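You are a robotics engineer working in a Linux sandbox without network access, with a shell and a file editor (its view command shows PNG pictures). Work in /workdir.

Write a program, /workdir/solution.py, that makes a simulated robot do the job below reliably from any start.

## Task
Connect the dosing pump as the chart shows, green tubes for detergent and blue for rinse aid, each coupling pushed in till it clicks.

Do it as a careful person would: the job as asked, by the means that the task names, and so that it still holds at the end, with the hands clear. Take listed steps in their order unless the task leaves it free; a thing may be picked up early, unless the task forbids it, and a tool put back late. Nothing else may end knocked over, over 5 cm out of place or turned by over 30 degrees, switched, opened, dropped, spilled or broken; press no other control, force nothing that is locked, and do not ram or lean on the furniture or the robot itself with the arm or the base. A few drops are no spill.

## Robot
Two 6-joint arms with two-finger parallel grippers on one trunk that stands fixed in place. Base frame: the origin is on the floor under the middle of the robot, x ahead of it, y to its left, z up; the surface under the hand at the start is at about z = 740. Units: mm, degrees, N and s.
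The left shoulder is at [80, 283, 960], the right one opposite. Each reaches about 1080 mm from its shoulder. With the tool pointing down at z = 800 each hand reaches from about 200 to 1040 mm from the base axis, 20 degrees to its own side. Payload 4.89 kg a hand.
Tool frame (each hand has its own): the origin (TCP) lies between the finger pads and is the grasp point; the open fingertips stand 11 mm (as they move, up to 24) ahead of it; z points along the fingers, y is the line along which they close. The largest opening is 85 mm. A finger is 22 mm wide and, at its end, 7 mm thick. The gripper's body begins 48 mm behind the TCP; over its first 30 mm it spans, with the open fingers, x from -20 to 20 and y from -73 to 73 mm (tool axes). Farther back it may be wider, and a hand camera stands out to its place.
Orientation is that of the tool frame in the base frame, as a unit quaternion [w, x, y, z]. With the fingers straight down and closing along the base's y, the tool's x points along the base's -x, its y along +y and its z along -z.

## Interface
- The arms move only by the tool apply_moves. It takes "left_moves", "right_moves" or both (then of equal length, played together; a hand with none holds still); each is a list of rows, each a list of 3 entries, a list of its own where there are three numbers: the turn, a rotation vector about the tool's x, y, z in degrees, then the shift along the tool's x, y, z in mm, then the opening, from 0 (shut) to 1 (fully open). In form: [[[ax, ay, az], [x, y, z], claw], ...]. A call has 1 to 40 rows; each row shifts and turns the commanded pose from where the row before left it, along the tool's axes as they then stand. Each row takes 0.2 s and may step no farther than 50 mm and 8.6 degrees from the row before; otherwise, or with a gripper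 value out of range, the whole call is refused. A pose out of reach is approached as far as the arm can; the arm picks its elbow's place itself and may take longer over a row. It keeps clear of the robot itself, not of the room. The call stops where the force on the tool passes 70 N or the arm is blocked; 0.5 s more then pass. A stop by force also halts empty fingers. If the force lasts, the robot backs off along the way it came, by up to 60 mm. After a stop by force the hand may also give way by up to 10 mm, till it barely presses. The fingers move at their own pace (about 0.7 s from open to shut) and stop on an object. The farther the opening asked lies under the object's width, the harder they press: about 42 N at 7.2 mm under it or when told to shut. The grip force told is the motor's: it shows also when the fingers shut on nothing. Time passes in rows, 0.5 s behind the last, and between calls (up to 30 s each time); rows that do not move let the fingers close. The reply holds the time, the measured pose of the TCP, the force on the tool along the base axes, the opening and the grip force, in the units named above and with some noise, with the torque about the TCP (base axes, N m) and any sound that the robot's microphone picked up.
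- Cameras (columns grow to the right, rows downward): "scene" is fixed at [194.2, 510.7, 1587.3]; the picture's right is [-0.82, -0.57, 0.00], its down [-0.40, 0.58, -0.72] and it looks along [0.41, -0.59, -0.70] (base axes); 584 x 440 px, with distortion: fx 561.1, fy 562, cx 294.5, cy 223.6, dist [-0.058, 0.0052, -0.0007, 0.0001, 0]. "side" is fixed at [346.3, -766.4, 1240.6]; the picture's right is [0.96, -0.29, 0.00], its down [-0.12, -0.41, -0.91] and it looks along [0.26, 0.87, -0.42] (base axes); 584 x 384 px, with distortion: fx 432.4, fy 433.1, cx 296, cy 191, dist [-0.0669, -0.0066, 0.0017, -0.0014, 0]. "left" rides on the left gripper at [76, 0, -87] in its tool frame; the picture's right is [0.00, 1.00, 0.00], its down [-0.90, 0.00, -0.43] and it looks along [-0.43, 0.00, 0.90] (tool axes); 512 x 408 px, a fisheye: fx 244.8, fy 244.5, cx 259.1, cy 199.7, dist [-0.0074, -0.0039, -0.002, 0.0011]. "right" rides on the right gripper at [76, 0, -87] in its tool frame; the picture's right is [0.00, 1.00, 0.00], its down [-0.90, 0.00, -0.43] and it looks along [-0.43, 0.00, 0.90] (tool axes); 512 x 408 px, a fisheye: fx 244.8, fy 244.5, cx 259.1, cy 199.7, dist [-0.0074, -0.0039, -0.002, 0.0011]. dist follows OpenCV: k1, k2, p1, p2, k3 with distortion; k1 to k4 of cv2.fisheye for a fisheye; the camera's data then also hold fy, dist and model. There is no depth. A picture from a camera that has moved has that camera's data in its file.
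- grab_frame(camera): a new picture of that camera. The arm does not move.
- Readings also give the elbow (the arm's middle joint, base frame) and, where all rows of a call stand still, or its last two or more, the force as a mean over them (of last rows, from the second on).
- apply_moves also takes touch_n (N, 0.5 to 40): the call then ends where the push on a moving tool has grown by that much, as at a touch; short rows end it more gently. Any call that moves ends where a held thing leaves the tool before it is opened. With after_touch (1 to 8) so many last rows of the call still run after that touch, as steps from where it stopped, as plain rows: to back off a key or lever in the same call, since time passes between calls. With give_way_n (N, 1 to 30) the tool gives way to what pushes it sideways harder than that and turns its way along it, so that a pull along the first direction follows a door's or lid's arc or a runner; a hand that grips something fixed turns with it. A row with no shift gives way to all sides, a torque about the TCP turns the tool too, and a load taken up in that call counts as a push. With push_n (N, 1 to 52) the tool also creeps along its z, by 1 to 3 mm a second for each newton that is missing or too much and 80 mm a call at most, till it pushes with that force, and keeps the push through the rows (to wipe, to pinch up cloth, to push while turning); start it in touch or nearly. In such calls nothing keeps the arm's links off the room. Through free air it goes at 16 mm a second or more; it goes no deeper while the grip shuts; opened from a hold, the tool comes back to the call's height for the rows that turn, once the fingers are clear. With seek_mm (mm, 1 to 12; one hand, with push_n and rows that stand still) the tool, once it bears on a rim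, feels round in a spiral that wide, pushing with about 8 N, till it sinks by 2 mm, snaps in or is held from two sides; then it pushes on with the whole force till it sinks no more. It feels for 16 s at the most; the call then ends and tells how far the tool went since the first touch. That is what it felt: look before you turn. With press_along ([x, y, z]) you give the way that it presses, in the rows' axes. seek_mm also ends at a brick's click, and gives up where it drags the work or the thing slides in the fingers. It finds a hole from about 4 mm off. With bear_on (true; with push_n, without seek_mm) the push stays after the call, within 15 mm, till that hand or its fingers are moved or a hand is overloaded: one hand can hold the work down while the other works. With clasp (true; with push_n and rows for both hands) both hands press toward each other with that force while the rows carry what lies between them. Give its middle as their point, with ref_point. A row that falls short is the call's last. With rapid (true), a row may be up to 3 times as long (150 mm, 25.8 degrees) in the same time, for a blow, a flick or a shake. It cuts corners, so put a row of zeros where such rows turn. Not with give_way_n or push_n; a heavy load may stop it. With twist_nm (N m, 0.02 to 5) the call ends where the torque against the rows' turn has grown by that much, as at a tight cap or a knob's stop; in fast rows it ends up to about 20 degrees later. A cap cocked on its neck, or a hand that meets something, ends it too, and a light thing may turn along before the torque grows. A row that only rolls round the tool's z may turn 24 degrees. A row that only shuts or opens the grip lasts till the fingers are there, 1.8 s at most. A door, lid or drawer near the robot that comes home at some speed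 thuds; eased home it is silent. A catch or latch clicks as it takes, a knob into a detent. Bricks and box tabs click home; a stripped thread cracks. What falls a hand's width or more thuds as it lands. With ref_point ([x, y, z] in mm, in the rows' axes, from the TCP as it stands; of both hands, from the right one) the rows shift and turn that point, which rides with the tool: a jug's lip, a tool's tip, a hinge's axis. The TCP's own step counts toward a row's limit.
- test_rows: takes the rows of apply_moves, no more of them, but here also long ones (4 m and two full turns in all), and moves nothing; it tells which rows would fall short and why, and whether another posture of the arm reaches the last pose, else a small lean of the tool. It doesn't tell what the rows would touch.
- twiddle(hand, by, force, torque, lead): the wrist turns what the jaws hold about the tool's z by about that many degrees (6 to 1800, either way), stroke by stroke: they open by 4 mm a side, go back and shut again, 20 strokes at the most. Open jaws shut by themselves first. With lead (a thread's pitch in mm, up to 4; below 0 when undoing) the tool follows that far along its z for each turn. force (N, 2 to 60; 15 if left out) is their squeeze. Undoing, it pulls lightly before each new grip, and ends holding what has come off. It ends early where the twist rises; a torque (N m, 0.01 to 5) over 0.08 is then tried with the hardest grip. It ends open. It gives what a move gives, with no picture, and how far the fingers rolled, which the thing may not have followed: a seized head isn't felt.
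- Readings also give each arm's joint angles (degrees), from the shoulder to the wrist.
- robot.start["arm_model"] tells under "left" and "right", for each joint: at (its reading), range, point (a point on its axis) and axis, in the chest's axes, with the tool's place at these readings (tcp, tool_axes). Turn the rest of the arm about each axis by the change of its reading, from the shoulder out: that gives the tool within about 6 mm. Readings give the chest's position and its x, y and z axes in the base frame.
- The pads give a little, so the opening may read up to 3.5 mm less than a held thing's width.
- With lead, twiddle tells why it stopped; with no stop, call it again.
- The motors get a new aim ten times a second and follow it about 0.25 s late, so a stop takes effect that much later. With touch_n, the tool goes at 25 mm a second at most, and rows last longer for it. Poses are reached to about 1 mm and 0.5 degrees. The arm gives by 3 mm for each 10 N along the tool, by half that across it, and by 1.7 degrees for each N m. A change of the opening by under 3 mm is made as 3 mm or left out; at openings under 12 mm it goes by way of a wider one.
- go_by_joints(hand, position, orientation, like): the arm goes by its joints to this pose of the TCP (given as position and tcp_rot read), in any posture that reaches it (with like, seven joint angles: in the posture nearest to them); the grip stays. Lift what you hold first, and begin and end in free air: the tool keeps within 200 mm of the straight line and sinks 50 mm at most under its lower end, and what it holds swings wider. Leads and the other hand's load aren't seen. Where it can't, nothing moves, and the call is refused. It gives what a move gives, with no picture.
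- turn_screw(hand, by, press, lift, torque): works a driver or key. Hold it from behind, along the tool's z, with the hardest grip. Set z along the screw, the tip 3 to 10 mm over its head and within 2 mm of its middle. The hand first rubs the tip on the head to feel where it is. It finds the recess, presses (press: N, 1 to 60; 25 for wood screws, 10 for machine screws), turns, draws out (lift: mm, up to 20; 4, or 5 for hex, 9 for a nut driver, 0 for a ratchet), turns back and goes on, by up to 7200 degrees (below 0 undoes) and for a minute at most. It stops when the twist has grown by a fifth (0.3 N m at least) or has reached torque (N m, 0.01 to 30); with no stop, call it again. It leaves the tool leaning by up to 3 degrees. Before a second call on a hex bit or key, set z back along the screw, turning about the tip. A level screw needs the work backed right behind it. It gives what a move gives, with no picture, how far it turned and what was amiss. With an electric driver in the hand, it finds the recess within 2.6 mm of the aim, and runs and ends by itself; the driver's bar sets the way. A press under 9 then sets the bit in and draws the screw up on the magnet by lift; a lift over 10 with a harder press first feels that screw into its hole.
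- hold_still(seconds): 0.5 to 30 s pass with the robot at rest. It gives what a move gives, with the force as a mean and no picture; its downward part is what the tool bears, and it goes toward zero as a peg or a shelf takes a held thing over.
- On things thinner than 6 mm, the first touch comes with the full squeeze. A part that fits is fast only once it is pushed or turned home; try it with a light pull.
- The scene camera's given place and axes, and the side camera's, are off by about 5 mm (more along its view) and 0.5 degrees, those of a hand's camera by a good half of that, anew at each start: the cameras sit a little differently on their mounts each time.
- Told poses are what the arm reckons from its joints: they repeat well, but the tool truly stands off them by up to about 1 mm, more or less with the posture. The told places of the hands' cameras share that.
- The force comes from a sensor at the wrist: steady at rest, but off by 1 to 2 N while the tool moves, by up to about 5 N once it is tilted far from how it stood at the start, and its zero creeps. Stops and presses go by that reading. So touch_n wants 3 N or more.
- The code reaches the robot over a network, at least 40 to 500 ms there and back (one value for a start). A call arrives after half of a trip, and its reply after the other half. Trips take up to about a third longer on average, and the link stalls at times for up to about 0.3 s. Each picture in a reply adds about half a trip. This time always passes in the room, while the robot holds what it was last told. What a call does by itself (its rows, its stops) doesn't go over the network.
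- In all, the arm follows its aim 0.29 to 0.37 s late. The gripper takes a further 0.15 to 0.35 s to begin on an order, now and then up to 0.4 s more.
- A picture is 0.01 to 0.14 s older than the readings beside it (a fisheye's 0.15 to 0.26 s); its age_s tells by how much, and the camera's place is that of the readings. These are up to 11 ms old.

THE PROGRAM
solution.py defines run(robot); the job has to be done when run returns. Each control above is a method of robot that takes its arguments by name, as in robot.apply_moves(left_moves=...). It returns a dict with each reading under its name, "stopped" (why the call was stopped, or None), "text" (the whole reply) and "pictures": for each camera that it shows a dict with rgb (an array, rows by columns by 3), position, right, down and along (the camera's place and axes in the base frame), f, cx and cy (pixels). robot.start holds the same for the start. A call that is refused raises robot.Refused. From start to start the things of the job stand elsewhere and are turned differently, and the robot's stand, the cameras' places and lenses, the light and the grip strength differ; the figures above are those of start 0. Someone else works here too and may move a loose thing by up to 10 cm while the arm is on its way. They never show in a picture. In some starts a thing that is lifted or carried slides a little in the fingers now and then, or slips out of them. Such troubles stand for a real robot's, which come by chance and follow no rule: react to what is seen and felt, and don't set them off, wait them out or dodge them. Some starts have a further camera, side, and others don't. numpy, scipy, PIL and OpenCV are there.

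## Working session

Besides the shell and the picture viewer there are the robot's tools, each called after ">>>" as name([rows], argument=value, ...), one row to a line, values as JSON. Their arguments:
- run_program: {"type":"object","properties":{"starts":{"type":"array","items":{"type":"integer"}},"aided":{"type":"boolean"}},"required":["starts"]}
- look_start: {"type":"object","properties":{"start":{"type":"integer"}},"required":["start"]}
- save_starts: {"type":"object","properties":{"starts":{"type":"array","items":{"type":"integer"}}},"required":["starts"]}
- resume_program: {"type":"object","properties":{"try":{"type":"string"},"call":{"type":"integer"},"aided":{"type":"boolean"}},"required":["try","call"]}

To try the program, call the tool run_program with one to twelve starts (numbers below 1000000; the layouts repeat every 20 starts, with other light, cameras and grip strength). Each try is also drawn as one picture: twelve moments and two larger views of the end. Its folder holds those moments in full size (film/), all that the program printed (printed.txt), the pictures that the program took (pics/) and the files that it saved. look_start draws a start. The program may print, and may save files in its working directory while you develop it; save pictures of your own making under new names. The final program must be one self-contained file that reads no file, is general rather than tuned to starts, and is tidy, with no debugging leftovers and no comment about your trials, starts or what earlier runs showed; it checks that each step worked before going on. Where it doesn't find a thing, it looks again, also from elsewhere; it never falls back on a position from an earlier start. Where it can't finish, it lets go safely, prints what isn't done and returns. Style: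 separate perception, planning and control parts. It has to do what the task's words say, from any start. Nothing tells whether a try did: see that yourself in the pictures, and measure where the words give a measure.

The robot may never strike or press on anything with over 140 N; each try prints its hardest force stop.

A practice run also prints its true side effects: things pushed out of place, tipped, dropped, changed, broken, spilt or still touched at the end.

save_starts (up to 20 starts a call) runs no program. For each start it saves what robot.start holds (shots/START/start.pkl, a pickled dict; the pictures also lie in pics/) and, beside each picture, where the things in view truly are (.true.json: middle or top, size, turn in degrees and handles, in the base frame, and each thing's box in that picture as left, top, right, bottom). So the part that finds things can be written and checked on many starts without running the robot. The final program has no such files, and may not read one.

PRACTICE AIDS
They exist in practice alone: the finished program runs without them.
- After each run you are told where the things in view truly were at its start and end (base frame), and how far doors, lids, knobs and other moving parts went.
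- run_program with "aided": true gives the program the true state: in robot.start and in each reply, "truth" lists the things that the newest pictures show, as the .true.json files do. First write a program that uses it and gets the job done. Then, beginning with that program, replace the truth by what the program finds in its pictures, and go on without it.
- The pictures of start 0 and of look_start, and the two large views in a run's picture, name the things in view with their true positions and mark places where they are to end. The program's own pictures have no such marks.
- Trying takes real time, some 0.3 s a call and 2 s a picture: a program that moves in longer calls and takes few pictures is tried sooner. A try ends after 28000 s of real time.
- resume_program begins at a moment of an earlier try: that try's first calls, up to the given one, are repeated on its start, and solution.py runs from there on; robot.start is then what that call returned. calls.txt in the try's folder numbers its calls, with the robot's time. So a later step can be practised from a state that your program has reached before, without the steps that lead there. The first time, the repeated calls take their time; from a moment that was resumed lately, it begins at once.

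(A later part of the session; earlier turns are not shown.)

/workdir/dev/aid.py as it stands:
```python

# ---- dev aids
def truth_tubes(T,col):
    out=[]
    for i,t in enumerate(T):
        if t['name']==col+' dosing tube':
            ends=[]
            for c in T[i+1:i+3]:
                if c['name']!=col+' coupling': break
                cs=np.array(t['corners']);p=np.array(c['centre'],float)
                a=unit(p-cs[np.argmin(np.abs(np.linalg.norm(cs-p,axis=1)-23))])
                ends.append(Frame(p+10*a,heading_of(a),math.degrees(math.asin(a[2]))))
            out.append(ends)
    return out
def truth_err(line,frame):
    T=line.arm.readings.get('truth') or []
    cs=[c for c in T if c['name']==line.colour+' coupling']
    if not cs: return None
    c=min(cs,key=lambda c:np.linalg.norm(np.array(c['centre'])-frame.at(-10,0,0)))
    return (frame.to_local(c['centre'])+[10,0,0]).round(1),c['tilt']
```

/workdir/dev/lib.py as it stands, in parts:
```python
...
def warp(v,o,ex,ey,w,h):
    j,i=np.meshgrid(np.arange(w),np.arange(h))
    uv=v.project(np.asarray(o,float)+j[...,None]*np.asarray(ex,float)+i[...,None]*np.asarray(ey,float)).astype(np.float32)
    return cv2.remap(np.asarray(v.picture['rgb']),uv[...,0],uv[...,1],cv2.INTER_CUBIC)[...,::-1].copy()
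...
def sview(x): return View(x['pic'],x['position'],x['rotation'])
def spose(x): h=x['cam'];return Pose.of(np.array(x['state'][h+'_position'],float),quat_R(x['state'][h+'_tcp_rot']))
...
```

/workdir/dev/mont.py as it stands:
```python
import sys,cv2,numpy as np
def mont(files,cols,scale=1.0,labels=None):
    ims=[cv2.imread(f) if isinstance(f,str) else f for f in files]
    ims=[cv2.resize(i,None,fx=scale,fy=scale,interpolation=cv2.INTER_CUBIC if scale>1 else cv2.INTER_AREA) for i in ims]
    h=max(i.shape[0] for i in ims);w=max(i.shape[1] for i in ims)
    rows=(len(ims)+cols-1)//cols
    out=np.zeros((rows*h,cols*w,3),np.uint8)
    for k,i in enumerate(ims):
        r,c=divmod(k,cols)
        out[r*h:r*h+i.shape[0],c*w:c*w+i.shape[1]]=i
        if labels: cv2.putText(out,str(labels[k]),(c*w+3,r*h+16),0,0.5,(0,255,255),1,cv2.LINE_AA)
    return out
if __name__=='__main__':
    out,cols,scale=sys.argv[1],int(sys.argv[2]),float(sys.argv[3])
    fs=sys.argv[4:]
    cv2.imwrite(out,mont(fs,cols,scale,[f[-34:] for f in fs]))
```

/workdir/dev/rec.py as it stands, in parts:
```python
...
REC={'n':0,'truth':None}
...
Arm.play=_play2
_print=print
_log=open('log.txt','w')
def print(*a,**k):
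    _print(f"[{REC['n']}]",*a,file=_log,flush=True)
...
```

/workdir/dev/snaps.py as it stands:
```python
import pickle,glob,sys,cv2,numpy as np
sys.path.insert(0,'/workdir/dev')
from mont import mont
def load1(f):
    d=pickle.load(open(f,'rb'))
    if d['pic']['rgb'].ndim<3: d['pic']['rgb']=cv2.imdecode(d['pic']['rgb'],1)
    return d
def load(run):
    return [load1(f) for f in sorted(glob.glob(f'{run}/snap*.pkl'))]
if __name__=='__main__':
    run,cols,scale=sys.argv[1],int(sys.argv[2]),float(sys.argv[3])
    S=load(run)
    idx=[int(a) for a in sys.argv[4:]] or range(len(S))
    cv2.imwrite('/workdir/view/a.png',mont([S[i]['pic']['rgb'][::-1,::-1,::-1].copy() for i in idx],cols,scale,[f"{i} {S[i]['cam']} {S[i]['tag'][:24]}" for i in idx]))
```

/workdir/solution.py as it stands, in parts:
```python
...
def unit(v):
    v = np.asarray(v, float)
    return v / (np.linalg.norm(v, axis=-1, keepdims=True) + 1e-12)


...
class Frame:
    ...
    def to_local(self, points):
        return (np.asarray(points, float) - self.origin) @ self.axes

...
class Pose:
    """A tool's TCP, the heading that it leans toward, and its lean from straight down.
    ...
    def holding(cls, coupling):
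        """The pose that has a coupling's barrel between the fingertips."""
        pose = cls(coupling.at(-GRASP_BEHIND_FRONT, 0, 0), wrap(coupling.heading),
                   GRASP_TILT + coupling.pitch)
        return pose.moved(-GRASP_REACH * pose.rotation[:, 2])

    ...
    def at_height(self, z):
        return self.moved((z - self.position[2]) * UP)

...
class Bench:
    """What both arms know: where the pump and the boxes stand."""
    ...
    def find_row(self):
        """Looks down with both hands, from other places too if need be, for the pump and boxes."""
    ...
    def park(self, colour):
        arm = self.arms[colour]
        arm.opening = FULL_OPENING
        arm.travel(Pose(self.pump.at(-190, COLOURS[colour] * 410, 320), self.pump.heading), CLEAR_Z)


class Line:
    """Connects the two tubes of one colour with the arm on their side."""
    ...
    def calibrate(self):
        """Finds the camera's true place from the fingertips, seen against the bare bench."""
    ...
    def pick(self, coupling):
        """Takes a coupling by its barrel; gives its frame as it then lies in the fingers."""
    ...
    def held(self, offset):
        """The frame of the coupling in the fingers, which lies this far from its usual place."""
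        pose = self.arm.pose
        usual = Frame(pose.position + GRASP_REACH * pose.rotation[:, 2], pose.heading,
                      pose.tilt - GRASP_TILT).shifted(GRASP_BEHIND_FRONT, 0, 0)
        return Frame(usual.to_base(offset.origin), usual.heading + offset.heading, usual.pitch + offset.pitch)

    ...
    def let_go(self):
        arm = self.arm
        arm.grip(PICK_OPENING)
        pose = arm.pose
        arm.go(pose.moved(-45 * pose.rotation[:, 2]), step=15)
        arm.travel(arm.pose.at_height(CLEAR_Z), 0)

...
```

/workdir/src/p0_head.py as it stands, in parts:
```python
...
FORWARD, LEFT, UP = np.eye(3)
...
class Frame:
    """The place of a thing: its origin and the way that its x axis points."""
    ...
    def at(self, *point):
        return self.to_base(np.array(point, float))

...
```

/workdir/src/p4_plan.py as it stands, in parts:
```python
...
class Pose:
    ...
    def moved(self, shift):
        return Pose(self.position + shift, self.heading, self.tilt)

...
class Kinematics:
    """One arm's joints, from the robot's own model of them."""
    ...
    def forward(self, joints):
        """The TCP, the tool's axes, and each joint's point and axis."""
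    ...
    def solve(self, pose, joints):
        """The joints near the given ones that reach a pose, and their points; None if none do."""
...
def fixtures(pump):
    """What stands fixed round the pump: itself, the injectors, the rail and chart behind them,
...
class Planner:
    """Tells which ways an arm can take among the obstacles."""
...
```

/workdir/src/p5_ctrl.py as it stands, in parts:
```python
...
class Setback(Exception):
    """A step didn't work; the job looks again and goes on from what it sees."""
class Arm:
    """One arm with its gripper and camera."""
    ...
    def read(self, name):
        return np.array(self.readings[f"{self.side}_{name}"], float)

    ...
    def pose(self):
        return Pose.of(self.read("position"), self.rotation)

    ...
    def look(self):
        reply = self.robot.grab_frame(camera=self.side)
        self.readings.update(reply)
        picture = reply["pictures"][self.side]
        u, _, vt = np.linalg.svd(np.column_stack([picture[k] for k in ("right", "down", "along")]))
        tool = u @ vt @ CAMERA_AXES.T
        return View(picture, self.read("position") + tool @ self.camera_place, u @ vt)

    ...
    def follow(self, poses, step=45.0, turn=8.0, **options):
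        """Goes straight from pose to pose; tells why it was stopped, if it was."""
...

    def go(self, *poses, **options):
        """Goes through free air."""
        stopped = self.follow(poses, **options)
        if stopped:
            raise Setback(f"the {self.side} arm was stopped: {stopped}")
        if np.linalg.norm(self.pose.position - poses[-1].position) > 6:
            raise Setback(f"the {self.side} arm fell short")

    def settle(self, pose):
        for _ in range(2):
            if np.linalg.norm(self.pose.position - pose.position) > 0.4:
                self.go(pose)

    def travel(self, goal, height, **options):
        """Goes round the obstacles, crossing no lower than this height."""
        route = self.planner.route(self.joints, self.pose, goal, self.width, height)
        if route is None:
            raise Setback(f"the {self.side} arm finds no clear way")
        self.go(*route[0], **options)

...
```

```bash
cd /workdir; for d in runs/010_*; do echo == $d; grep -E "SETBACK|skip|real|Error|\] (green|blue) " $d/log.txt | cut -c1-120; grep tubes $d/log.txt | tail -1 | cut -c1-200; done
```

```text
== runs/010_start0
[9] blue box [-131.  -56.  -32.] 113 t 25.0
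[14] blue IN [-121. -187.  -32.] 58 t 69.8
[19] blue injector [-181. -237.  -32.] 45 t 105.2
[24] blue OUT [-131.  -44.  -32.] 61 t 145.3
[36]    skip [607.  33. 748.] -1
[36]    skip [644. 141. 748.] -5
[36] green IN [-90. 133. -30.] -115 t 208.4
[38] SETBACK something lies under the fingers
[40]    skip [607.  33. 748.] -1
[40]    skip [597. 163. 748.] 5
[40]    skip [644. 141. 748.] -5
[40] green IN [-131.   16.  -30.] -103 t 229.4
[45]    skip [644. 141. 748.] -5
[45] green box [-74.   1. -30.] -80 t 266.0
[50]    skip [646. 140. 748.] -5
[50] green OUT [-175.  184.  -30.] -149 t 306.4
[55]    skip [673.  58. 789.] -33
[55]    skip [679.  49. 748.] -35
[55] real 462 cpu 8
[55]   tubes [[('IN', 2.0, 84.0, 2.0, -2), ('box', -5.0, 357.0, 2.0, 18)], [(None, -15.0, 28.0, 10.0, -114), (None, -10.0, 19.0, -30.0, -98)]]
== runs/010_start12
[9] blue box [-122. -116.  -31.] 69 t 30.1
[14] blue IN [-158. -112.  -31.] 70 t 81.5
[19] blue injector [-126. -201.  -31.] 61 t 125.2
[21] SETBACK something lies under the fingers
[23] blue injector [-118. -201.  -31.] 59 t 148.4
[28] blue OUT [-144.  -39.  -31.] 67 t 194.1
[43]    skip [571. 116. 748.] 0
[43] green box [-187.  179.  -32.] -68 t 270.7
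[48]    skip [571. 116. 748.] 0
[48] green IN [-227.  127.  -32.] -90 t 318.9
[53]    skip [571. 116. 748.] 0
[53] green OUT [-118.   99.  -32.] -103 t 367.2
[55] SETBACK something lies under the fingers
[57]    skip [519. 127. 748.] 43
[57]    skip [571. 116. 748.] 0
[57] real 425 cpu 9
[57]   tubes [[('IN', 2.0, 84.0, 1.0, 0), ('box', -2.0, 327.0, 0.0, 12)], [(None, -119.0, 99.0, -32.0, -102), (None, -67.0, 87.0, -32.0, -102)]]
== runs/010_start13
[10] blue box [-130.  -87.  -32.] 95 t 26.3
[15] blue IN [-139. -149.  -32.] 52 t 71.4
[20] blue injector [-174.  -88.  -33.] 90 t 109.6
[25] blue OUT [-258.  -40.  -32.] 100 t 170.9
[37]    skip [691. -21. 748.] -15
[37]    skip [646. 149. 748.] -12
[37]    skip [693. 129. 748.] -34
[37] green IN [-100.    6.  -31.] -95 t 231.0
[40] SETBACK the tip did not find the port
[42]    skip [730. -11. 748.] -17
[42]    skip [646. 149. 748.] -12
[42]    skip [693. 129. 748.] -33
[42] green box [-14.  81. -31.] -7 t 284.4
[47]    skip [648. 148. 748.] -7
[47]    skip [693. 129. 748.] -31
[47] green IN [-77. 219. -31.] -97 t 340.2
[48] SETBACK the left arm finds no clear way
[50]    skip [661. 198. 748.] 4
[50]    skip [648. 148. 748.] -6
[50]    skip [693. 129. 748.] -29
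[50] real 441 cpu 8
[50]   tubes [[('box', -1.0, 321.0, 1.0, -2), (None, -77.0, 219.0, -31.0, -97)], [(None, -90.0, 169.0, -31.0, -115), (None, -45.0, 149.0, -31.0, -113)]]
== runs/010_start14
[10]    skip [ 588. -200.  748.] -25
[10] blue box [-138.  -41.  -31.] 95 t 25.8
[15]    skip [ 588. -200.  748.] -21
[15] blue IN [-170. -177.  -31.] 75 t 65.5
[20]    skip [ 588. -200.  748.] -21
[20] blue OUT [-103. -185.  -31.] 95 t 104.2
[21] SETBACK the right arm finds no clear way
[23]    skip [ 536. -206.  748.] 18
[23]    skip [ 588. -200.  748.] -20
[30]    skip [582. 101. 750.] -11
[30]    skip [609.  95. 748.] -8
[30] green box [-57.  48. -31.] -72 t 140.4
[35]    skip [582. 100. 750.] -9
[35]    skip [609.  95. 748.] -6
[35] green IN [-117.  103.  -31.] -61 t 178.5
[40]    skip [582. 100. 750.] -9
[40]    skip [609.  95. 748.] -6
[40] real 234 cpu 7
[40]   tubes [[('IN', 0.0, 84.0, 2.0, 0), ('box', -1.0, 311.0, 1.0, 0)], [(None, -58.0, 120.0, -29.0, -105), (None, -30.0, 115.0, -30.0, -63)]]
== runs/010_start15
[9] blue box [ -73. -101.  -31.] 110 t 29.4
[14] blue IN [-135. -141.  -31.] 59 t 82.1
[16] SETBACK something lies under the fingers
[18]    skip [ 602. -160.  748.] 88
[18] blue injector [-93. -26. -31.] 108 t 107.0
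[23]    skip [ 603. -159.  748.] 85
[23] blue OUT [-89. -17. -31.] 77 t 151.7
[28]    skip [ 603. -159.  748.] 85
[36]    skip [648. 185. 748.] -23
[36] green box [-108.  104.  -31.] -85 t 224.9
[41] green IN [-165.  120.  -31.] -72 t 282.4
[46] green injector [-90. 206. -31.] -78 t 324.4
[51] green OUT [-74.  70. -31.] -41 t 379.0
[53] SETBACK something lies under the fingers
[55]    skip [666.  48. 748.] 55
[55] real 426 cpu 9
[55]   tubes [[(None, -73.0, 68.0, -31.0, -40), ('injector', 2.0, 200.0, 1.0, 0)], [('IN', 0.0, 84.0, 1.0, -2), ('box', 5.0, 305.0, 1.0, 2)]]
== runs/010_start17
[9]    skip [693.  87. 748.] -4
[9]    skip [ 736. -107.  748.] -23
[9] blue IN [-103. -185.  -31.] 88 t 28.1
[11] SETBACK something lies under the fingers
[13]    skip [695.  86. 748.] -2
[13]    skip [ 684. -107.  748.] 8
[13]    skip [ 736. -107.  748.] -21
[13] blue IN [-138.  -20.  -31.] 122 t 50.8
[18]    skip [786.  46. 788.] -2
[18]    skip [778.  80. 748.] -18
[18]    skip [ 684. -107.  748.] 8
[18]    skip [ 736. -107.  748.] -21
[26]    skip [684. 284. 748.] -4
[26]    skip [761. 310. 748.] -48
[26] green box [-190.  123.  -30.] -105 t 120.0
[31]    skip [694. 289. 748.] -15
[31]    skip [761. 307. 751.] -42
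[31] green IN [-225.  138.  -30.] -75 t 161.9
[36]    skip [694. 289. 748.] -15
[36]    skip [761. 307. 751.] -42
[36] real 228 cpu 6
[36]   tubes [[('IN', 2.0, 84.0, 2.0, 0), ('box', -50.0, 326.0, 2.0, 7)], [(None, -96.0, 209.0, -30.0, -97), (None, -28.0, 228.0, -27.0, -59)]]
== runs/010_start18
[12] blue box [-148.  -87.  -33.] 62 t 34.0
[17] blue IN [-196.  -94.  -33.] 72 t 77.7
[22] blue injector [-140. -164.  -33.] 69 t 119.0
[24] SETBACK something lies under the fingers
[26]    skip [ 499. -232.  748.] 72
[26] blue OUT [-151. -151.  -33.] 56 t 141.9
[28] SETBACK something lies under the fingers
[30]    skip [ 488. -220.  748.] 104
[30]    skip [ 500. -233.  748.] 72
[37] green box [-85. 169. -32.] -75 t 187.2
[42] green IN [-69. 155. -32.] -40 t 233.1
[47] green injector [-122.   50.  -32.] -70 t 272.0
[52] green OUT [-97.  26. -32.] -50 t 313.5
[57] real 396 cpu 9
[57]   tubes [[('OUT', 1.0, 32.0, -0.0, 0), ('injector', 1.0, 200.0, -0.0, 0)], [('IN', 1.0, 84.0, -0.0, -2), ('box', -10.0, 308.0, -0.0, 29)]]
== runs/010_start3
[9]    skip [589. -93. 748.] 2
[9] blue box [-160. -217.  -31.] 80 t 27.4
[14]    skip [589. -93. 748.] 2
[14] blue IN [-187. -156.  -31.] 78 t 70.0
[19]    skip [589. -93. 748.] 2
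[19] blue OUT [-140.  -54.  -31.] 126 t 113.4
[24]    skip [678. -96. 748.] -12
[31] green box [-116.   54.  -30.] -112 t 180.2
[36] green IN [-123.  162.  -30.] -38 t 224.6
[41] green injector [-196.    3.  -30.] -111 t 263.9
[46] green OUT [-118.   -3.  -30.] -67 t 308.2
[51] real 427 cpu 8
[51]   tubes [[('OUT', 1.0, 31.0, 2.0, 0), ('injector', 3.0, 199.0, 2.0, 0)], [('IN', 1.0, 83.0, 2.0, -2), ('box', -41.0, 349.0, 2.0, 10)]]
== runs/010_start4
[9] blue box [-121.  -52.  -33.] 78 t 31.9
[14] blue IN [-101. -153.  -33.] 39 t 79.5
[19] blue injector [-173. -193.  -33.] 56 t 127.3
[21] SETBACK something lies under the fingers
[23] blue injector [-181. -187.  -33.] 58 t 151.9
[25] SETBACK something lies under the fingers
[27] blue injector [-192. -182.  -33.] 65 t 178.2
[29] SETBACK something lies under the fingers
[31]    skip [ 396. -152.  748.] 148
[31] blue OUT [-202. -169.  -33.] 50 t 203.3
[33] SETBACK something lies under the fingers
[33] real 224 cpu 5
[31]   tubes [[(None, -202.0, -169.0, -33.0, 50), (None, -192.0, -182.0, -33.0, 65)], [('IN', 2.0, -32.0, -1.0, 0), ('box', -4.0, -306.0, -0.0, -13)]]
== runs/010_start6
[9] blue box [-172.  -17.  -31.] 108 t 25.1
[14] blue IN [-182. -107.  -31.] 78 t 73.1
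[19] blue injector [-222. -121.  -31.] 56 t 111.5
[24] blue OUT [-343. -210. -224.] -166 t 147.9
[24] SETBACK the right arm finds no clear way
[26]    skip [ 396. -278.  555.] 359
[33]    skip [609.   6. 748.] -15
[33]    skip [656. -32. 748.] -4
[33]    skip [707. 147. 748.] -5
[33] green IN [-82. 196. -32.] -67 t 178.0
[38]    skip [ 669. -135.  748.] -26
[38]    skip [ 727. -145.  748.] -35
[38] green box [-23. 201. -32.] 20 t 215.6
[43]    skip [ 669. -135.  748.] -26
[43]    skip [ 727. -145.  748.] -35
[43] real 294 cpu 8
[43]   tubes [[(None, -71.0, -65.0, -32.0, -161), (None, -13.0, -74.0, -32.0, -103)], [('IN', -0.0, 85.0, -0.0, 0), ('box', -1.0, 338.0, -0.0, 0)]]
== runs/010_start7
[9]    skip [ 615. -148.  748.] 2
[9] blue box [-150.  -66.  -32.] 67 t 31.3
[14] blue IN [-189. -135.  -32.] 83 t 101.3
[19] blue injector [ -73. -177.  -32.] 70 t 149.0
[24] blue OUT [-84. -71. -32.] 47 t 194.8
[27] SETBACK the tip did not find the port
[27] real 321 cpu 5
[24]   tubes [[('IN', 2.0, -32.0, 0.0, 0), ('box', -4.0, -332.0, 0.0, 0)], [(None, -84.0, -71.0, -32.0, 47), ('injector', 1.0, -200.0, 0.0, 0)]]
== runs/010_start8
[9]    skip [554. -43. 748.] -14
[9] blue box [-131.  -53.  -31.] 83 t 25.0
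[14]    skip [554. -43. 748.] -14
[14] blue IN [-180.  -79.  -31.] 80 t 67.6
[19]    skip [554. -43. 748.] -14
[19] blue OUT [ -87. -120.  -31.] 85 t 106.2
[24]    skip [577.   9. 748.] 0
[32] green box [-97.  53. -31.] -61 t 180.9
[37] green IN [-128.  177.  -31.] -52 t 221.5
[42] green injector [-193.  218.  -31.] -56 t 256.3
[43] SETBACK the left arm finds no clear way
[45]    skip [396. 299. 748.] 156
[45] green OUT [-233.  187.  -31.] -58 t 270.1
[46] SETBACK the left arm finds no clear way
[48]    skip [355. 269. 748.] 193
[48]    skip [396. 299. 748.] 158
[48] real 328 cpu 8
[48]   tubes [[(None, -233.0, 187.0, -31.0, -58), (None, -193.0, 218.0, -31.0, -56)], [('IN', 2.0, 84.0, 1.0, 0), ('box', 2.0, 330.0, 1.0, 0)]]
```

```bash
cd /workdir; cat >> dev/lib.py <<'E'
import re,os
from snaps import load1
def pump_of(S):
    for x in S:
        if 'measure_ports' in x['tag']:
            side=1 if x['cam']=='left' else -1
            return Frame(x['position']+[230,0,0],0)
def surveys(run):
    S=load(run);p=pump_of(S);p.origin[2]=780;p.origin[:2]=np.round((p.origin[:2]-[40,30])/50)*50+[40,30];out=[]
    for i,x in enumerate(S[:-1]):
        if 'survey' in x['tag'] and 'survey' in S[i+1]['tag'] and abs(x['position'][1]-p.origin[1])<150: out.append((i,x,S[i+1]))
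    return p,out
def ortho(v,p,side,k=1.6,z=745):
    y0=450 if side>0 else 130
    o=p.at(40,y0,0);o[2]=z
    return warp(v,o,[0,-k,0],[-k,0,0],int(580/k),int(370/k))
E
cat > dev/sv.py <<'E'
from lib import *
ims=[];labs=[];N=int(sys.argv[1])
for spec in sys.argv[2:]:
    run,side=spec.split(':');p,L=surveys('runs/'+run);L=[l for l in L if l[1]['cam'][0]==side][:N]
    for i,a,b in L: ims.append(ortho(sview(a),p,1 if side=='l' else -1));labs.append(f'{run[4:]} {i}')
    while len(ims)%N: ims.append(ims[-1]*0);labs.append('')
cv2.imwrite('view/a.png',mont(ims,N,1,labs))
E
python3 dev/sv.py 5 010_start0:l 010_start3:r 010_start4:r 010_start6:r 010_start6:l 010_start7:r 010_start12:l 010_start13:l
```

```text
(no output)
```

View /workdir/view/a.png

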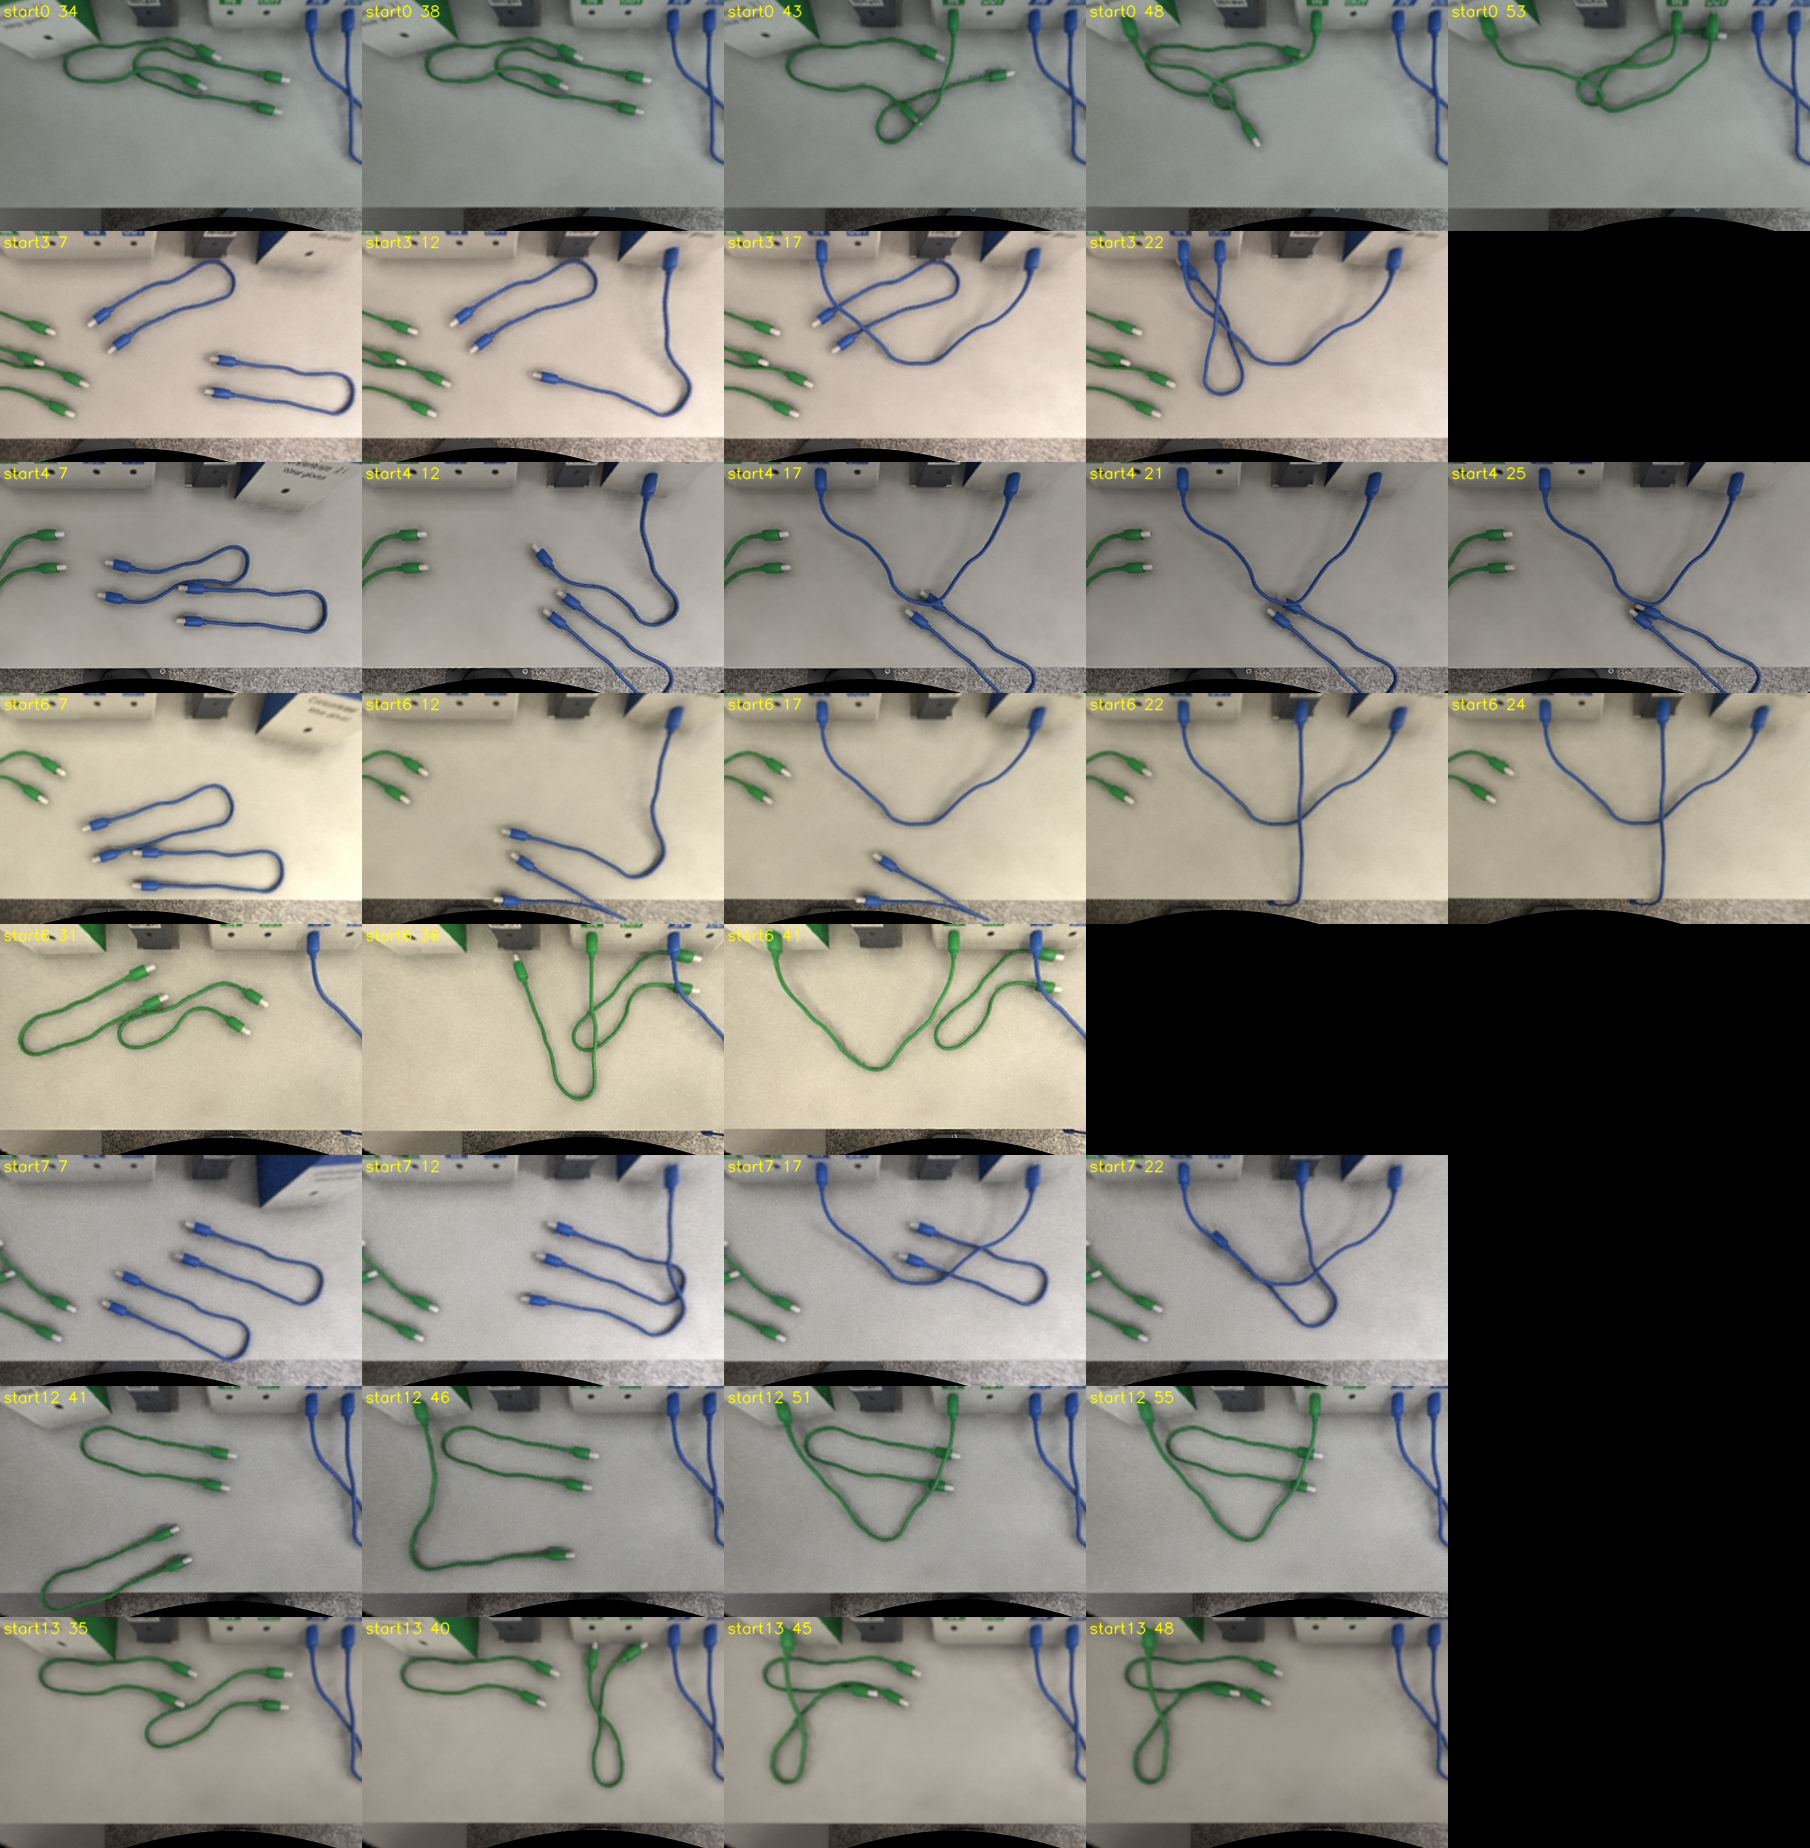

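```bash
cd /workdir; tail -4 runs/010_start4/moves.txt | cut -c1-220; echo; tail -22 runs/010_start7/moves.txt | cut -c1-170; grep -A12 "24\] blue OUT" runs/010_start7/log.txt | cut -c1-150; echo; grep -A16 "37\] green IN" runs/010_start13/log.txt | cut -c1-150; grep -h "inhand" runs/010*/log.txt | sed 's/array//;s/.*truth//' | awk '{printf "%s | ", $0; if (NR%2==0) print ""}' | sed 's/  */ /g' | head -40
```

```text
[33] t=216.2 right n=1 {} p=[ 369.1 -160.6  784.1] h=50.8 tilt=27.8 F=[ 0.2 -0.6 -1.1] w=30.4 stop=None []
[33] t=217.8 right n=1 {'touch_n': 4} p=[ 369.3 -160.4  781.6] h=50.8 tilt=27.7 F=[0.6 0.  0.2] w=30.4 stop=stopped in row 1 (right hand): the force on the tool changed by as much as was asked; the commanded pose now lie
[33] t=219.0 right n=1 {} p=[ 369.3 -160.4  781.7] h=50.7 tilt=27.9 F=[ 0.3  0.1 -0.6] w=30.4 stop=None []
[33] t=220.9 right n=4 {} p=[ 358.  -173.3  813.7] h=50.7 tilt=27.9 F=[ 0.6 -0.1 -1.1] w=30.4 stop=None []

[27] t=217.6 right n=1 {} p=[644.1 -51.  798. ] h=0.3 tilt=27.8 F=[-2.5 -1.2 -0.9] w=15.5 stop=None []
[27] t=218.8 right n=1 {} p=[644.3 -50.6 798.9] h=-0.1 tilt=28.2 F=[-2.6 -1.3 -0.6] w=15.5 stop=None []
[27] t=220.0 right n=1 {} p=[644.3 -51.  798.9] h=0.4 tilt=28.1 F=[-2.6 -1.1 -1. ] w=15.5 stop=None []
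[27] t=222.0 right n=12 {'touch_n': 10.0} p=[646.2 -51.1 798.2] h=0.7 tilt=27.9 F=[-2.2 -1.1 -1. ] w=15.5 stop=stopped in row 6 (right hand): the force on the tool change
[27] t=223.2 right n=1 {} p=[644.2 -50.1 800.6] h=-0.1 tilt=27.9 F=[-2.  -1.  -0.7] w=15.5 stop=None []
[27] t=224.3 right n=1 {} p=[644.9 -51.1 799.5] h=-0.1 tilt=27.9 F=[-2.2 -1.1 -0.7] w=15.5 stop=None []
[27] t=225.5 right n=1 {} p=[643.8 -50.6 801. ] h=0.4 tilt=28.2 F=[-2.  -1.  -0.8] w=15.5 stop=None []
[27] t=227.6 right n=12 {'touch_n': 10.0} p=[646.4 -50.6 800.4] h=0.6 tilt=28.2 F=[-2.6 -1.  -0.8] w=15.5 stop=stopped in row 6 (right hand): the force on the tool change
[27] t=228.8 right n=1 {} p=[644.  -51.1 797. ] h=0.1 tilt=27.9 F=[-1.6 -0.6 -0.1] w=15.5 stop=None []
[27] t=229.9 right n=1 {} p=[644.5 -50.7 797. ] h=0.2 tilt=28.2 F=[-2.  -1.  -0.4] w=15.5 stop=None []
[27] t=232.0 right n=12 {'touch_n': 10.0} p=[646.2 -50.8 796.5] h=0.2 tilt=27.9 F=[-2.1 -0.9 -0.4] w=15.5 stop=stopped in row 6 (right hand): the force on the tool change
[27] t=233.2 right n=1 {} p=[644.3 -49.5 802.4] h=0.3 tilt=27.9 F=[-2.  -0.7 -1.2] w=15.5 stop=None []
[27] t=234.4 right n=1 {} p=[644.2 -51.7 801.2] h=0.3 tilt=28.2 F=[-2.1 -0.5 -1.1] w=15.5 stop=None []
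[27] t=235.5 right n=1 {} p=[644.  -50.2 802. ] h=0.3 tilt=28.2 F=[-1.9 -1.  -1.2] w=15.5 stop=None []
[27] t=237.5 right n=12 {'touch_n': 10.0} p=[646.3 -50.5 802. ] h=0.4 tilt=27.9 F=[-2.5 -0.8 -0.7] w=15.5 stop=stopped in row 6 (right hand): the force on the tool change
[27] t=238.7 right n=1 {} p=[644.  -50.4 795.4] h=-0.0 tilt=27.8 F=[-1.8 -1.1 -0.5] w=15.5 stop=None []
[27] t=239.8 right n=1 {} p=[644.6 -51.2 795.7] h=0.1 tilt=27.9 F=[-2.1 -0.7 -0.3] w=15.5 stop=None []
[27] t=241.0 right n=1 {} p=[644.3 -50.1 795. ] h=0.6 tilt=28.2 F=[-2.1 -1.1 -0.2] w=15.5 stop=None []
[27] t=243.1 right n=12 {'touch_n': 10.0} p=[646.2 -51.  794.4] h=0.6 tilt=28.2 F=[-2.4 -1.1 -0.5] w=15.5 stop=stopped in row 6 (right hand): the force on the tool change
[27] t=244.7 right n=1 {} p=[646.4 -50.9 794.2] h=0.1 tilt=28.2 F=[-1.9 -1.2 -0.1] w=29.1 stop=None []
[27] t=246.3 right n=3 {} p=[625.3 -50.1 832.5] h=0.1 tilt=28.0 F=[-1.4  0.3 -3.1] w=29.4 stop=None []
[27] t=248.1 right n=4 {} p=[625.4 -50.  961. ] h=0.4 tilt=27.7 F=[-2.7  0.6  2.4] w=29.4 stop=None []
[24] blue OUT [-84. -71. -32.] 47 t 194.8
[25]    fit [-1.9 -0.1  0. ] -0.4 0.0 [0.44 0.68 0.41 0.46]
[26]    fit [-3.1  0.3  2.5] 0.8 -3.7 [0.13 0.73 0.36 0.28]
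[26]    truth err (array([ 5.2, -0.2, -2.8]), 90)
[26]    down None [-0.3 -0.1 -0.4]
[26]    grip 15.5 [ 0.1 -0.8  0.8] [-0.4 -0.2  0.4] (array([ 5.4, -0.6, -0.4]), 90)
[27]    inhand truth 15.5 [ 0.4 -0.  -0.4] (array([ 4.5,  0.1, -0.1]), 90)
[27]    fit [-7.2 -1.2  5.8] 11.7 -0.1 [0.05 0.35 0.17 0.03]
[27]    hole [0.  3.9 3.6] [0.51]
[27]    entry 0 -3.0 True [-2.2 -1.1 -1. ]
[27]    entry 1.7 -2.7 True [-2.6 -1.  -0.8]
[27]    entry -1.7 -3.0 True [-2.1 -0.9 -0.4]
[27]    entry 3.4 -2.9 True [-2.5 -0.8 -0.7]

[37] green IN [-100.    6.  -31.] -95 t 231.0
[38]    fit [-2.3 -0.4  0. ] -1.5 0.0 [0.43 0.6  0.59 0.36]
[39]    fit [ 0.3  0.1 -0.3] -0.6 0.7 [0.33 0.56 0.56 0.28]
[39]    truth err (array([2. , 0. , 0.4]), 90)
[39]    down None [-0.3 -0.1 -0.1]
[39]    grip 15.6 [-1.6  0.5  1.5] [-0.6  0.1  0.1] (array([ 2.3, -0.4, -0. ]), 90)
[40]    inhand truth 15.6 [0.1 0.  0. ] (array([ 0.5, -0. , -0.7]), 90)
[40]    fit [-1.7 -0.5  0.3] -1.2 -0.2 [0.12 0.12 0.28 0.27]
[40]    hole [ 0.   0.2 -0.1] [0.82]
[40]    entry 0 2.1 True [-0.4  2.5  0.8]
[40]    entry 1.7 2.2 True [-0.8  1.5 -3. ]
[40]    entry -1.7 2.1 True [-0.8  3.1  2.1]
[40]    entry 3.4 0.2 True [-0.5  1.2 -1.2]
[40]    entry -3.4 0.2 True [-0.6  1.1 -0.9]
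[40] SETBACK the tip did not find the port
[42]   tubes [[(None, -14.0, 81.0, -31.0, -7), (None, -10.0, 9.0, -31.0, -56)], [(None, -92.0, 170.0, -31.0, -113), (None, -46.0, 149.0, -31.0, -115)]
[42]    skip [730. -11. 748.] -17
 16.0 [ 0.3 -0. -1. ] (([ 1.8, 0.4, -0.4]), 90) | 15.6 [ 0.5 0. -0.8] (([ 2.4, -0.3, -0.1]), 90) | 
 15.6 [ 0.7 -0. -1. ] (([ 3.6, -0.1, -0.2]), 90) | 15.6 [ 0.4 0. -1.2] (([ 1.2, -0.3, -0.1]), 90) | 
 15.6 [-0.1 -0. 0.2] (([ 2.9, -0.7, -0.3]), 90) | 15.6 [-0.3 0. -0.1] (([ 3.6, 0.1, -0.7]), 90) | 
 16.0 [ 0.4 0. -0.2] (([ 2.7, -0.8, 0.8]), 88) | 15.6 [-0. 0. -0.5] (([ 2.2, 0.4, -0.1]), 90) | 
 15.6 [ 0.7 -0. -0.3] (([ 1.9, 0.4, -0.3]), 91) | 16.0 [ 0.9 0. -0.3] (([ 1.1, 0.5, -0.1]), 90) | 
 16.0 [ 0.3 0. -0.9] (([ 1.1, -0.2, -0.2]), 89) | 16.0 [ 0.4 0. -0.5] (([ 1.3, -0.7, 0.1]), 90) | 
 16.0 [-0.1 -0. -0.4] (([ 1. , -0.3, 0.3]), 90) | 16.0 [-0.1 0. -0.8] (([1.1, 0.2, 0.6]), 91) | 
 16.0 [ 0. 0. -0.6] (([1.3, 0.2, 0.2]), 90) | 15.6 [ 0. -0. -0.8] (([ 2.3, -0.3, 0. ]), 87) | 
 15.6 [ 0.3 0. -0.8] (([ 1.2, 0.6, -0.1]), 90) | 15.6 [0.1 0. 0. ] (([ 0.5, -0. , -0.7]), 90) | 
 16.0 [ 0.9 0. -0.3] (([ 1.6, -0.4, 0.5]), 86) | 15.5 [ 0. 0. -0.2] (([ 2.7, -0.3, -0.2]), 91) | 
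 16.0 [-0.3 -0. -0.6] (([ 1.8, -0.2, 0. ]), 91) | 15.5 [ 0.2 0. -0.4] (([ 2. , -0.2, 0.3]), 90) | 
 15.5 [-0.2 -0. -0.6] (([ 1.8, 0.5, -0. ]), 92) | 15.6 [ 0.1 0. -0.2] (([ 3.1, -1. , -0.3]), 90) | 
 15.6 [ 0.2 0. -0.6] (([ 2.5, -1. , -0.2]), 91) | 16.1 [ 0.2 0. -0.4] (([ 2.2, -0.7, -0.1]), 90) | 
 15.6 [-0.3 -0. -0.7] (([2.3, 0.3, 0.5]), 90) | 15.6 [ 0.1 0. -0.4] (([ 1.6, 0.4, -0. ]), 90) | 
 15.6 [-0. -0. -0.3] (([ 2.3, -0.3, 0.4]), 89) | 15.7 [ 0.7 -0. 0.3] (([2.7, 0. , 0.9]), 91) | 
 16.0 [ 0.5 -0. -0.4] (([ 1.7, -0.1, -0.1]), 89) | 15.7 [ 0.6 0. -0.5] (([ 3.1, -0. , 0.2]), 90) | 
 15.5 [ 0.1 0. -0.6] (([ 1.1, -0.1, -0.4]), 90) | 15.5 [ 0.2 -0. -0.7] (([ 0.3, -0.2, -0.4]), 89) | 
 15.5 [-0. -0. -0.6] (([1.1, 0.2, 0.4]), 90) | 16.0 [ 1.3 -0. -0.4] (([1.5, 0.5, 0.1]), 89) | 
 15.5 [ 0.2 -0. -0.2] (([-0.2, 0.4, -0.2]), 90) | 15.5 [ 0.7 -0. -0.1] (([-0. , 0.4, -0.3]), 91) | 
 15.6 [ 0.6 0. -0.5] (([ 2.8, 0.4, -0.3]), 90) | 16.0 [-0.6 -0. -0.3] (([ 3.3, 0. , -0.3]), 91) | 
 16.0 [ 0.2 -0. -0.5] (([ 2.6, 0.2, -0.2]), 90) | 16.0 [-0.2 0. -0. ] (([ 2.2, -0.3, -0.6]), 90) | 
 16.0 [-0. -0. -2.3] (([ 2.7, -0.3, 0.7]), 87) | 15.6 [-0.3 -0. -0.1] (([ 2.3, -0.9, 0.1]), 90) | 
 15.6 [-0. -0. -0.2] (([ 1.9, -0.4, 0.3]), 90) | 15.6 [-0.1 0. -0.5] (([1.7, 0.2, 0.7]), 94) | 
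 15.6 [-0. -0. -0.5] (([ 2.6, 0.6, -0.5]), 91) | 15.5 [-0.2 -0. -0.7] (([ 1.7, -0. , 0.4]), 92) | 
 16.1 [ 0.3 -0. -0.6] (([ 1.8, -0.2, -0.8]), 90) | 15.5 [ 0.2 0. -0.7] (([ 1.2, 0.3, -0.2]), 92) | 
 15.5 [ 0.1 0. -1.2] (([0.2, 0.7, 0.6]), 90) | 15.5 [ 0.5 -0. -0.8] (([-2. , 0.6, -0.2]), 90) | 
 15.5 [ 0.1 0. -0.3] (([ 2.4, 0.4, -0.1]), 90) | 15.5 [ 0.1 -0. -0.7] (([2.4, 0.3, 0.4]), 90) | 
 15.5 [ 0.7 -0. -0.4] (([ 1.6, -0.5, 0.6]), 90) | 15.5 [ 0.4 -0. -0.4] (([ 4.5, 0.1, -0.1]), 90) | 
 15.7 [-0. -0. -0.3] (([1.8, 0.1, 0. ]), 90) | 15.7 [ 0.4 -0. -0.5] (([ 2.5, 0.4, -0. ]), 90) | 
 15.7 [-0.3 -0. -0.4] (([ 1.2, -0.1, 0.2]), 92) | 15.7 [ 0.2 -0. -0.2] (([2.4, 0.5, 0.5]), 90) | 
 15.7 [-0.4 0. -0.5] (([ 3.1, -0.1, 0.4]), 90) | 
```

```bash
cd /workdir; grep -h "stopped in row" runs/010_start4/moves.txt | sed 's/.*stop=//' | sort | uniq -c | cut -c1-330 | head -5; cat > dev/t4.py <<'E'
from lib import *
st=pickle.load(open('shots/8/start.pkl','rb'));K=Kinematics(st,'left');P=Planner(K)
pump=Frame(np.array([590.,80,780]));P.obstacles=fixtures(pump)
S=load('runs/010_start8');x=S[42];j=np.array(x['state']['left_joint angles'])[K.real];print(j,K.forward(j)[0],x['state']['left_position'])
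p=spose(x)
for dz in range(0,140,20):
    r=K.solve(p.moved(-dz*UP),j);print(dz,None if r is None else r[0].round())
    if r: j=r[0]
print(K.limits)
E
python3 dev/t4.py; python3 dev/snaps.py runs/010_start7 3 1 24 25 26
```

```text
      5 stopped in row 1 (right hand): the force on the tool changed by as much as was asked; the commanded pose now lies on the row's line, as far along as the tool got []
      1 stopped in row 12 (right hand): the force on the tool changed by as much as was asked; the commanded pose now lies on the row's line, as far along as the tool got []
[-29.5 -27.3 153.5 128.6  62.3 -84.7] [381.88922997 318.89936983 896.02452699] [381.9, 319.0, 895.8]
0 [-30. -27. 154. 129.  62. -85.]
20 [-30. -23. 156. 135.  62. -85.]
40 [-30. -18. 158. 142.  62. -85.]
60 [-30. -12. 160. 150.  62. -85.]
80 None
100 None
120 None
[[-170.  170.]
 [ -95.  112.]
 [   2.  164.]
 [ -66.  273.]
 [-170.  170.]
 [-175.  175.]]
```

View /workdir/view/a.png

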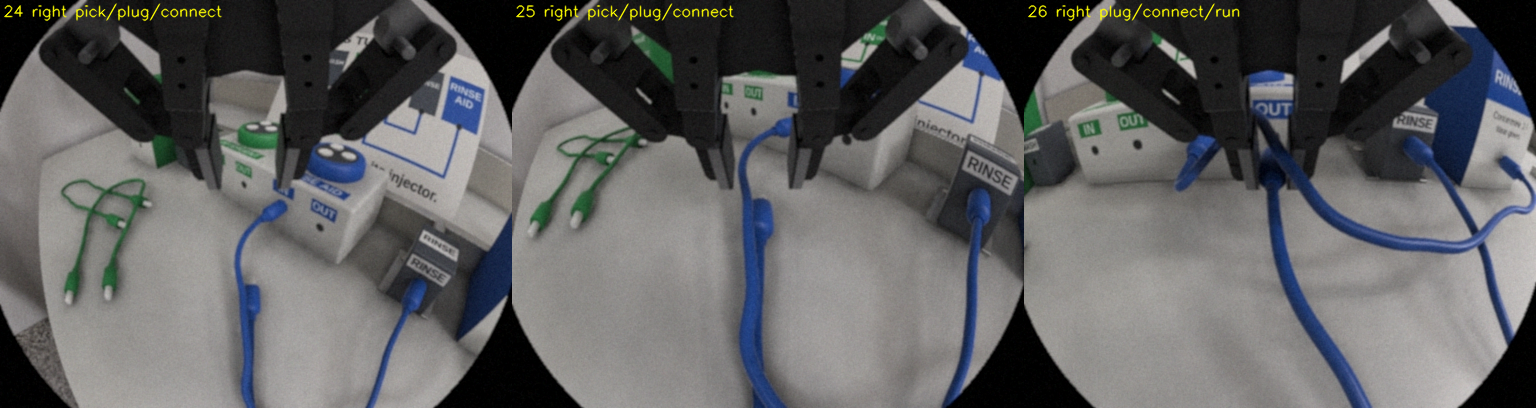

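```bash
cd /workdir; python3 - <<'E'
s=open('src/p5_ctrl.py').read()
a=s.index('    def go(self');b=s.index('    def travel')
s=s[:a]+'''    def go(self, *poses, **options):
        """Goes through free air."""
        for way in (poses, poses[-1:]):
            stopped = self.follow(way, **options)
            if stopped:
                raise Setback(f"the {self.side} arm was stopped: {stopped}")
            if np.linalg.norm(self.pose.position - poses[-1].position) < 4:
                return
        raise Setback(f"the {self.side} arm fell short")

    def settle(self, pose):
        """Makes up for what the last move missed; small moves overshoot, so only in part."""
        miss = pose.position - self.pose.position
        if np.linalg.norm(miss) > 0.7:
            self.go(pose.moved(-0.4 * unit(miss)))

'''+s[b:]
open('src/p5_ctrl.py','w').write(s)
s=open('dev/rec.py').read()
s=s.replace("_print=print","""_follow=Arm.follow
def _follow2(self,poses,*a,**o):
    st=_follow(self,poses,*a,**o);_print('      err',(self.pose.position-poses[-1].position).round(1),file=_mv);return st
Arm.follow=_follow2
_print=print""")
open('dev/rec.py','w').write(s)
E
cat > dev/e8.py <<'E'
def run(robot):
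    bench=Bench(robot);bench.find_row();bench.park('green')
    L=Line(bench,'blue');arm=L.arm;left=bench.arms['green'];P=bench.pump
    L.calibrate()
    left.go(Pose(P.at(-330,400,380),-70,30))
    left.look()
    tubes=sorted(truth_tubes(REC['truth'],'blue'),key=lambda t:-t[0].origin[0])
    def hold(x,y,z,h): return Pose.holding(Frame(P.at(x,y,z-40),h))
    L.pick(min(tubes[0],key=lambda f:f.origin[0]))
    arm.go(arm.pose.at_height(1180),step=25);arm.go(hold(-120,150,420,0),step=25);arm.go(hold(-100,190,250,-30),hold(-100,170,60,-60),step=25);L.let_go()
    left.look()
    tubes=sorted(truth_tubes(REC['truth'],'blue'),key=lambda t:t[0].origin[1])
    s=1 if P.origin[0]>670 else -1
    L.pick(max(tubes[0],key=lambda f:s*f.origin[0]))
    def report(tag):
        left.look()
        ts=[t for t in truth_tubes(REC['truth'],'blue') if len(t)==2]
        h=L.held(Frame(np.zeros(3)))
        t=min(ts,key=lambda t:min(np.linalg.norm(f.origin-h.origin) for f in t))
        f=max(t,key=lambda f:np.linalg.norm(f.origin-h.origin))
        T=[u for u in REC['truth'] if u['name']=='blue dosing tube'];u=min(T,key=lambda u:u['centre'][1])
        print('R',tag,'free',((P.to_local(f.origin)-[0,-200,-40])*[1,s,1]).round(),round(f.heading*s),round(f.pitch),'minx',round(min(c[0] for c in u['corners'])-P.origin[0]),arm.width)
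    arm.go(arm.pose.at_height(1180),step=25)
    for H in (420,350,300,250,200,150):
        arm.go(hold(-100,-200,H,0),step=25);report(f'hang {H}')
    for xh in (-60,-130):
      for dy in (0,100,200):
        for hh in (0,45):
            arm.go(arm.pose.at_height(1170),hold(xh,-200+s*dy,410,s*hh),step=30)
            arm.go(hold(xh,-200+s*dy,300,s*hh),step=15)
            arm.go(hold(-42,-200,100,0),hold(-42,-200,40,0),hold(-18,-200,40,0),step=15)
            report(f'lay {xh} {dy} {hh}')
E
cat src/p*.py dev/aid.py dev/aid2.py dev/e8.py dev/rec.py > solution.py
```

```text
(no output)
```

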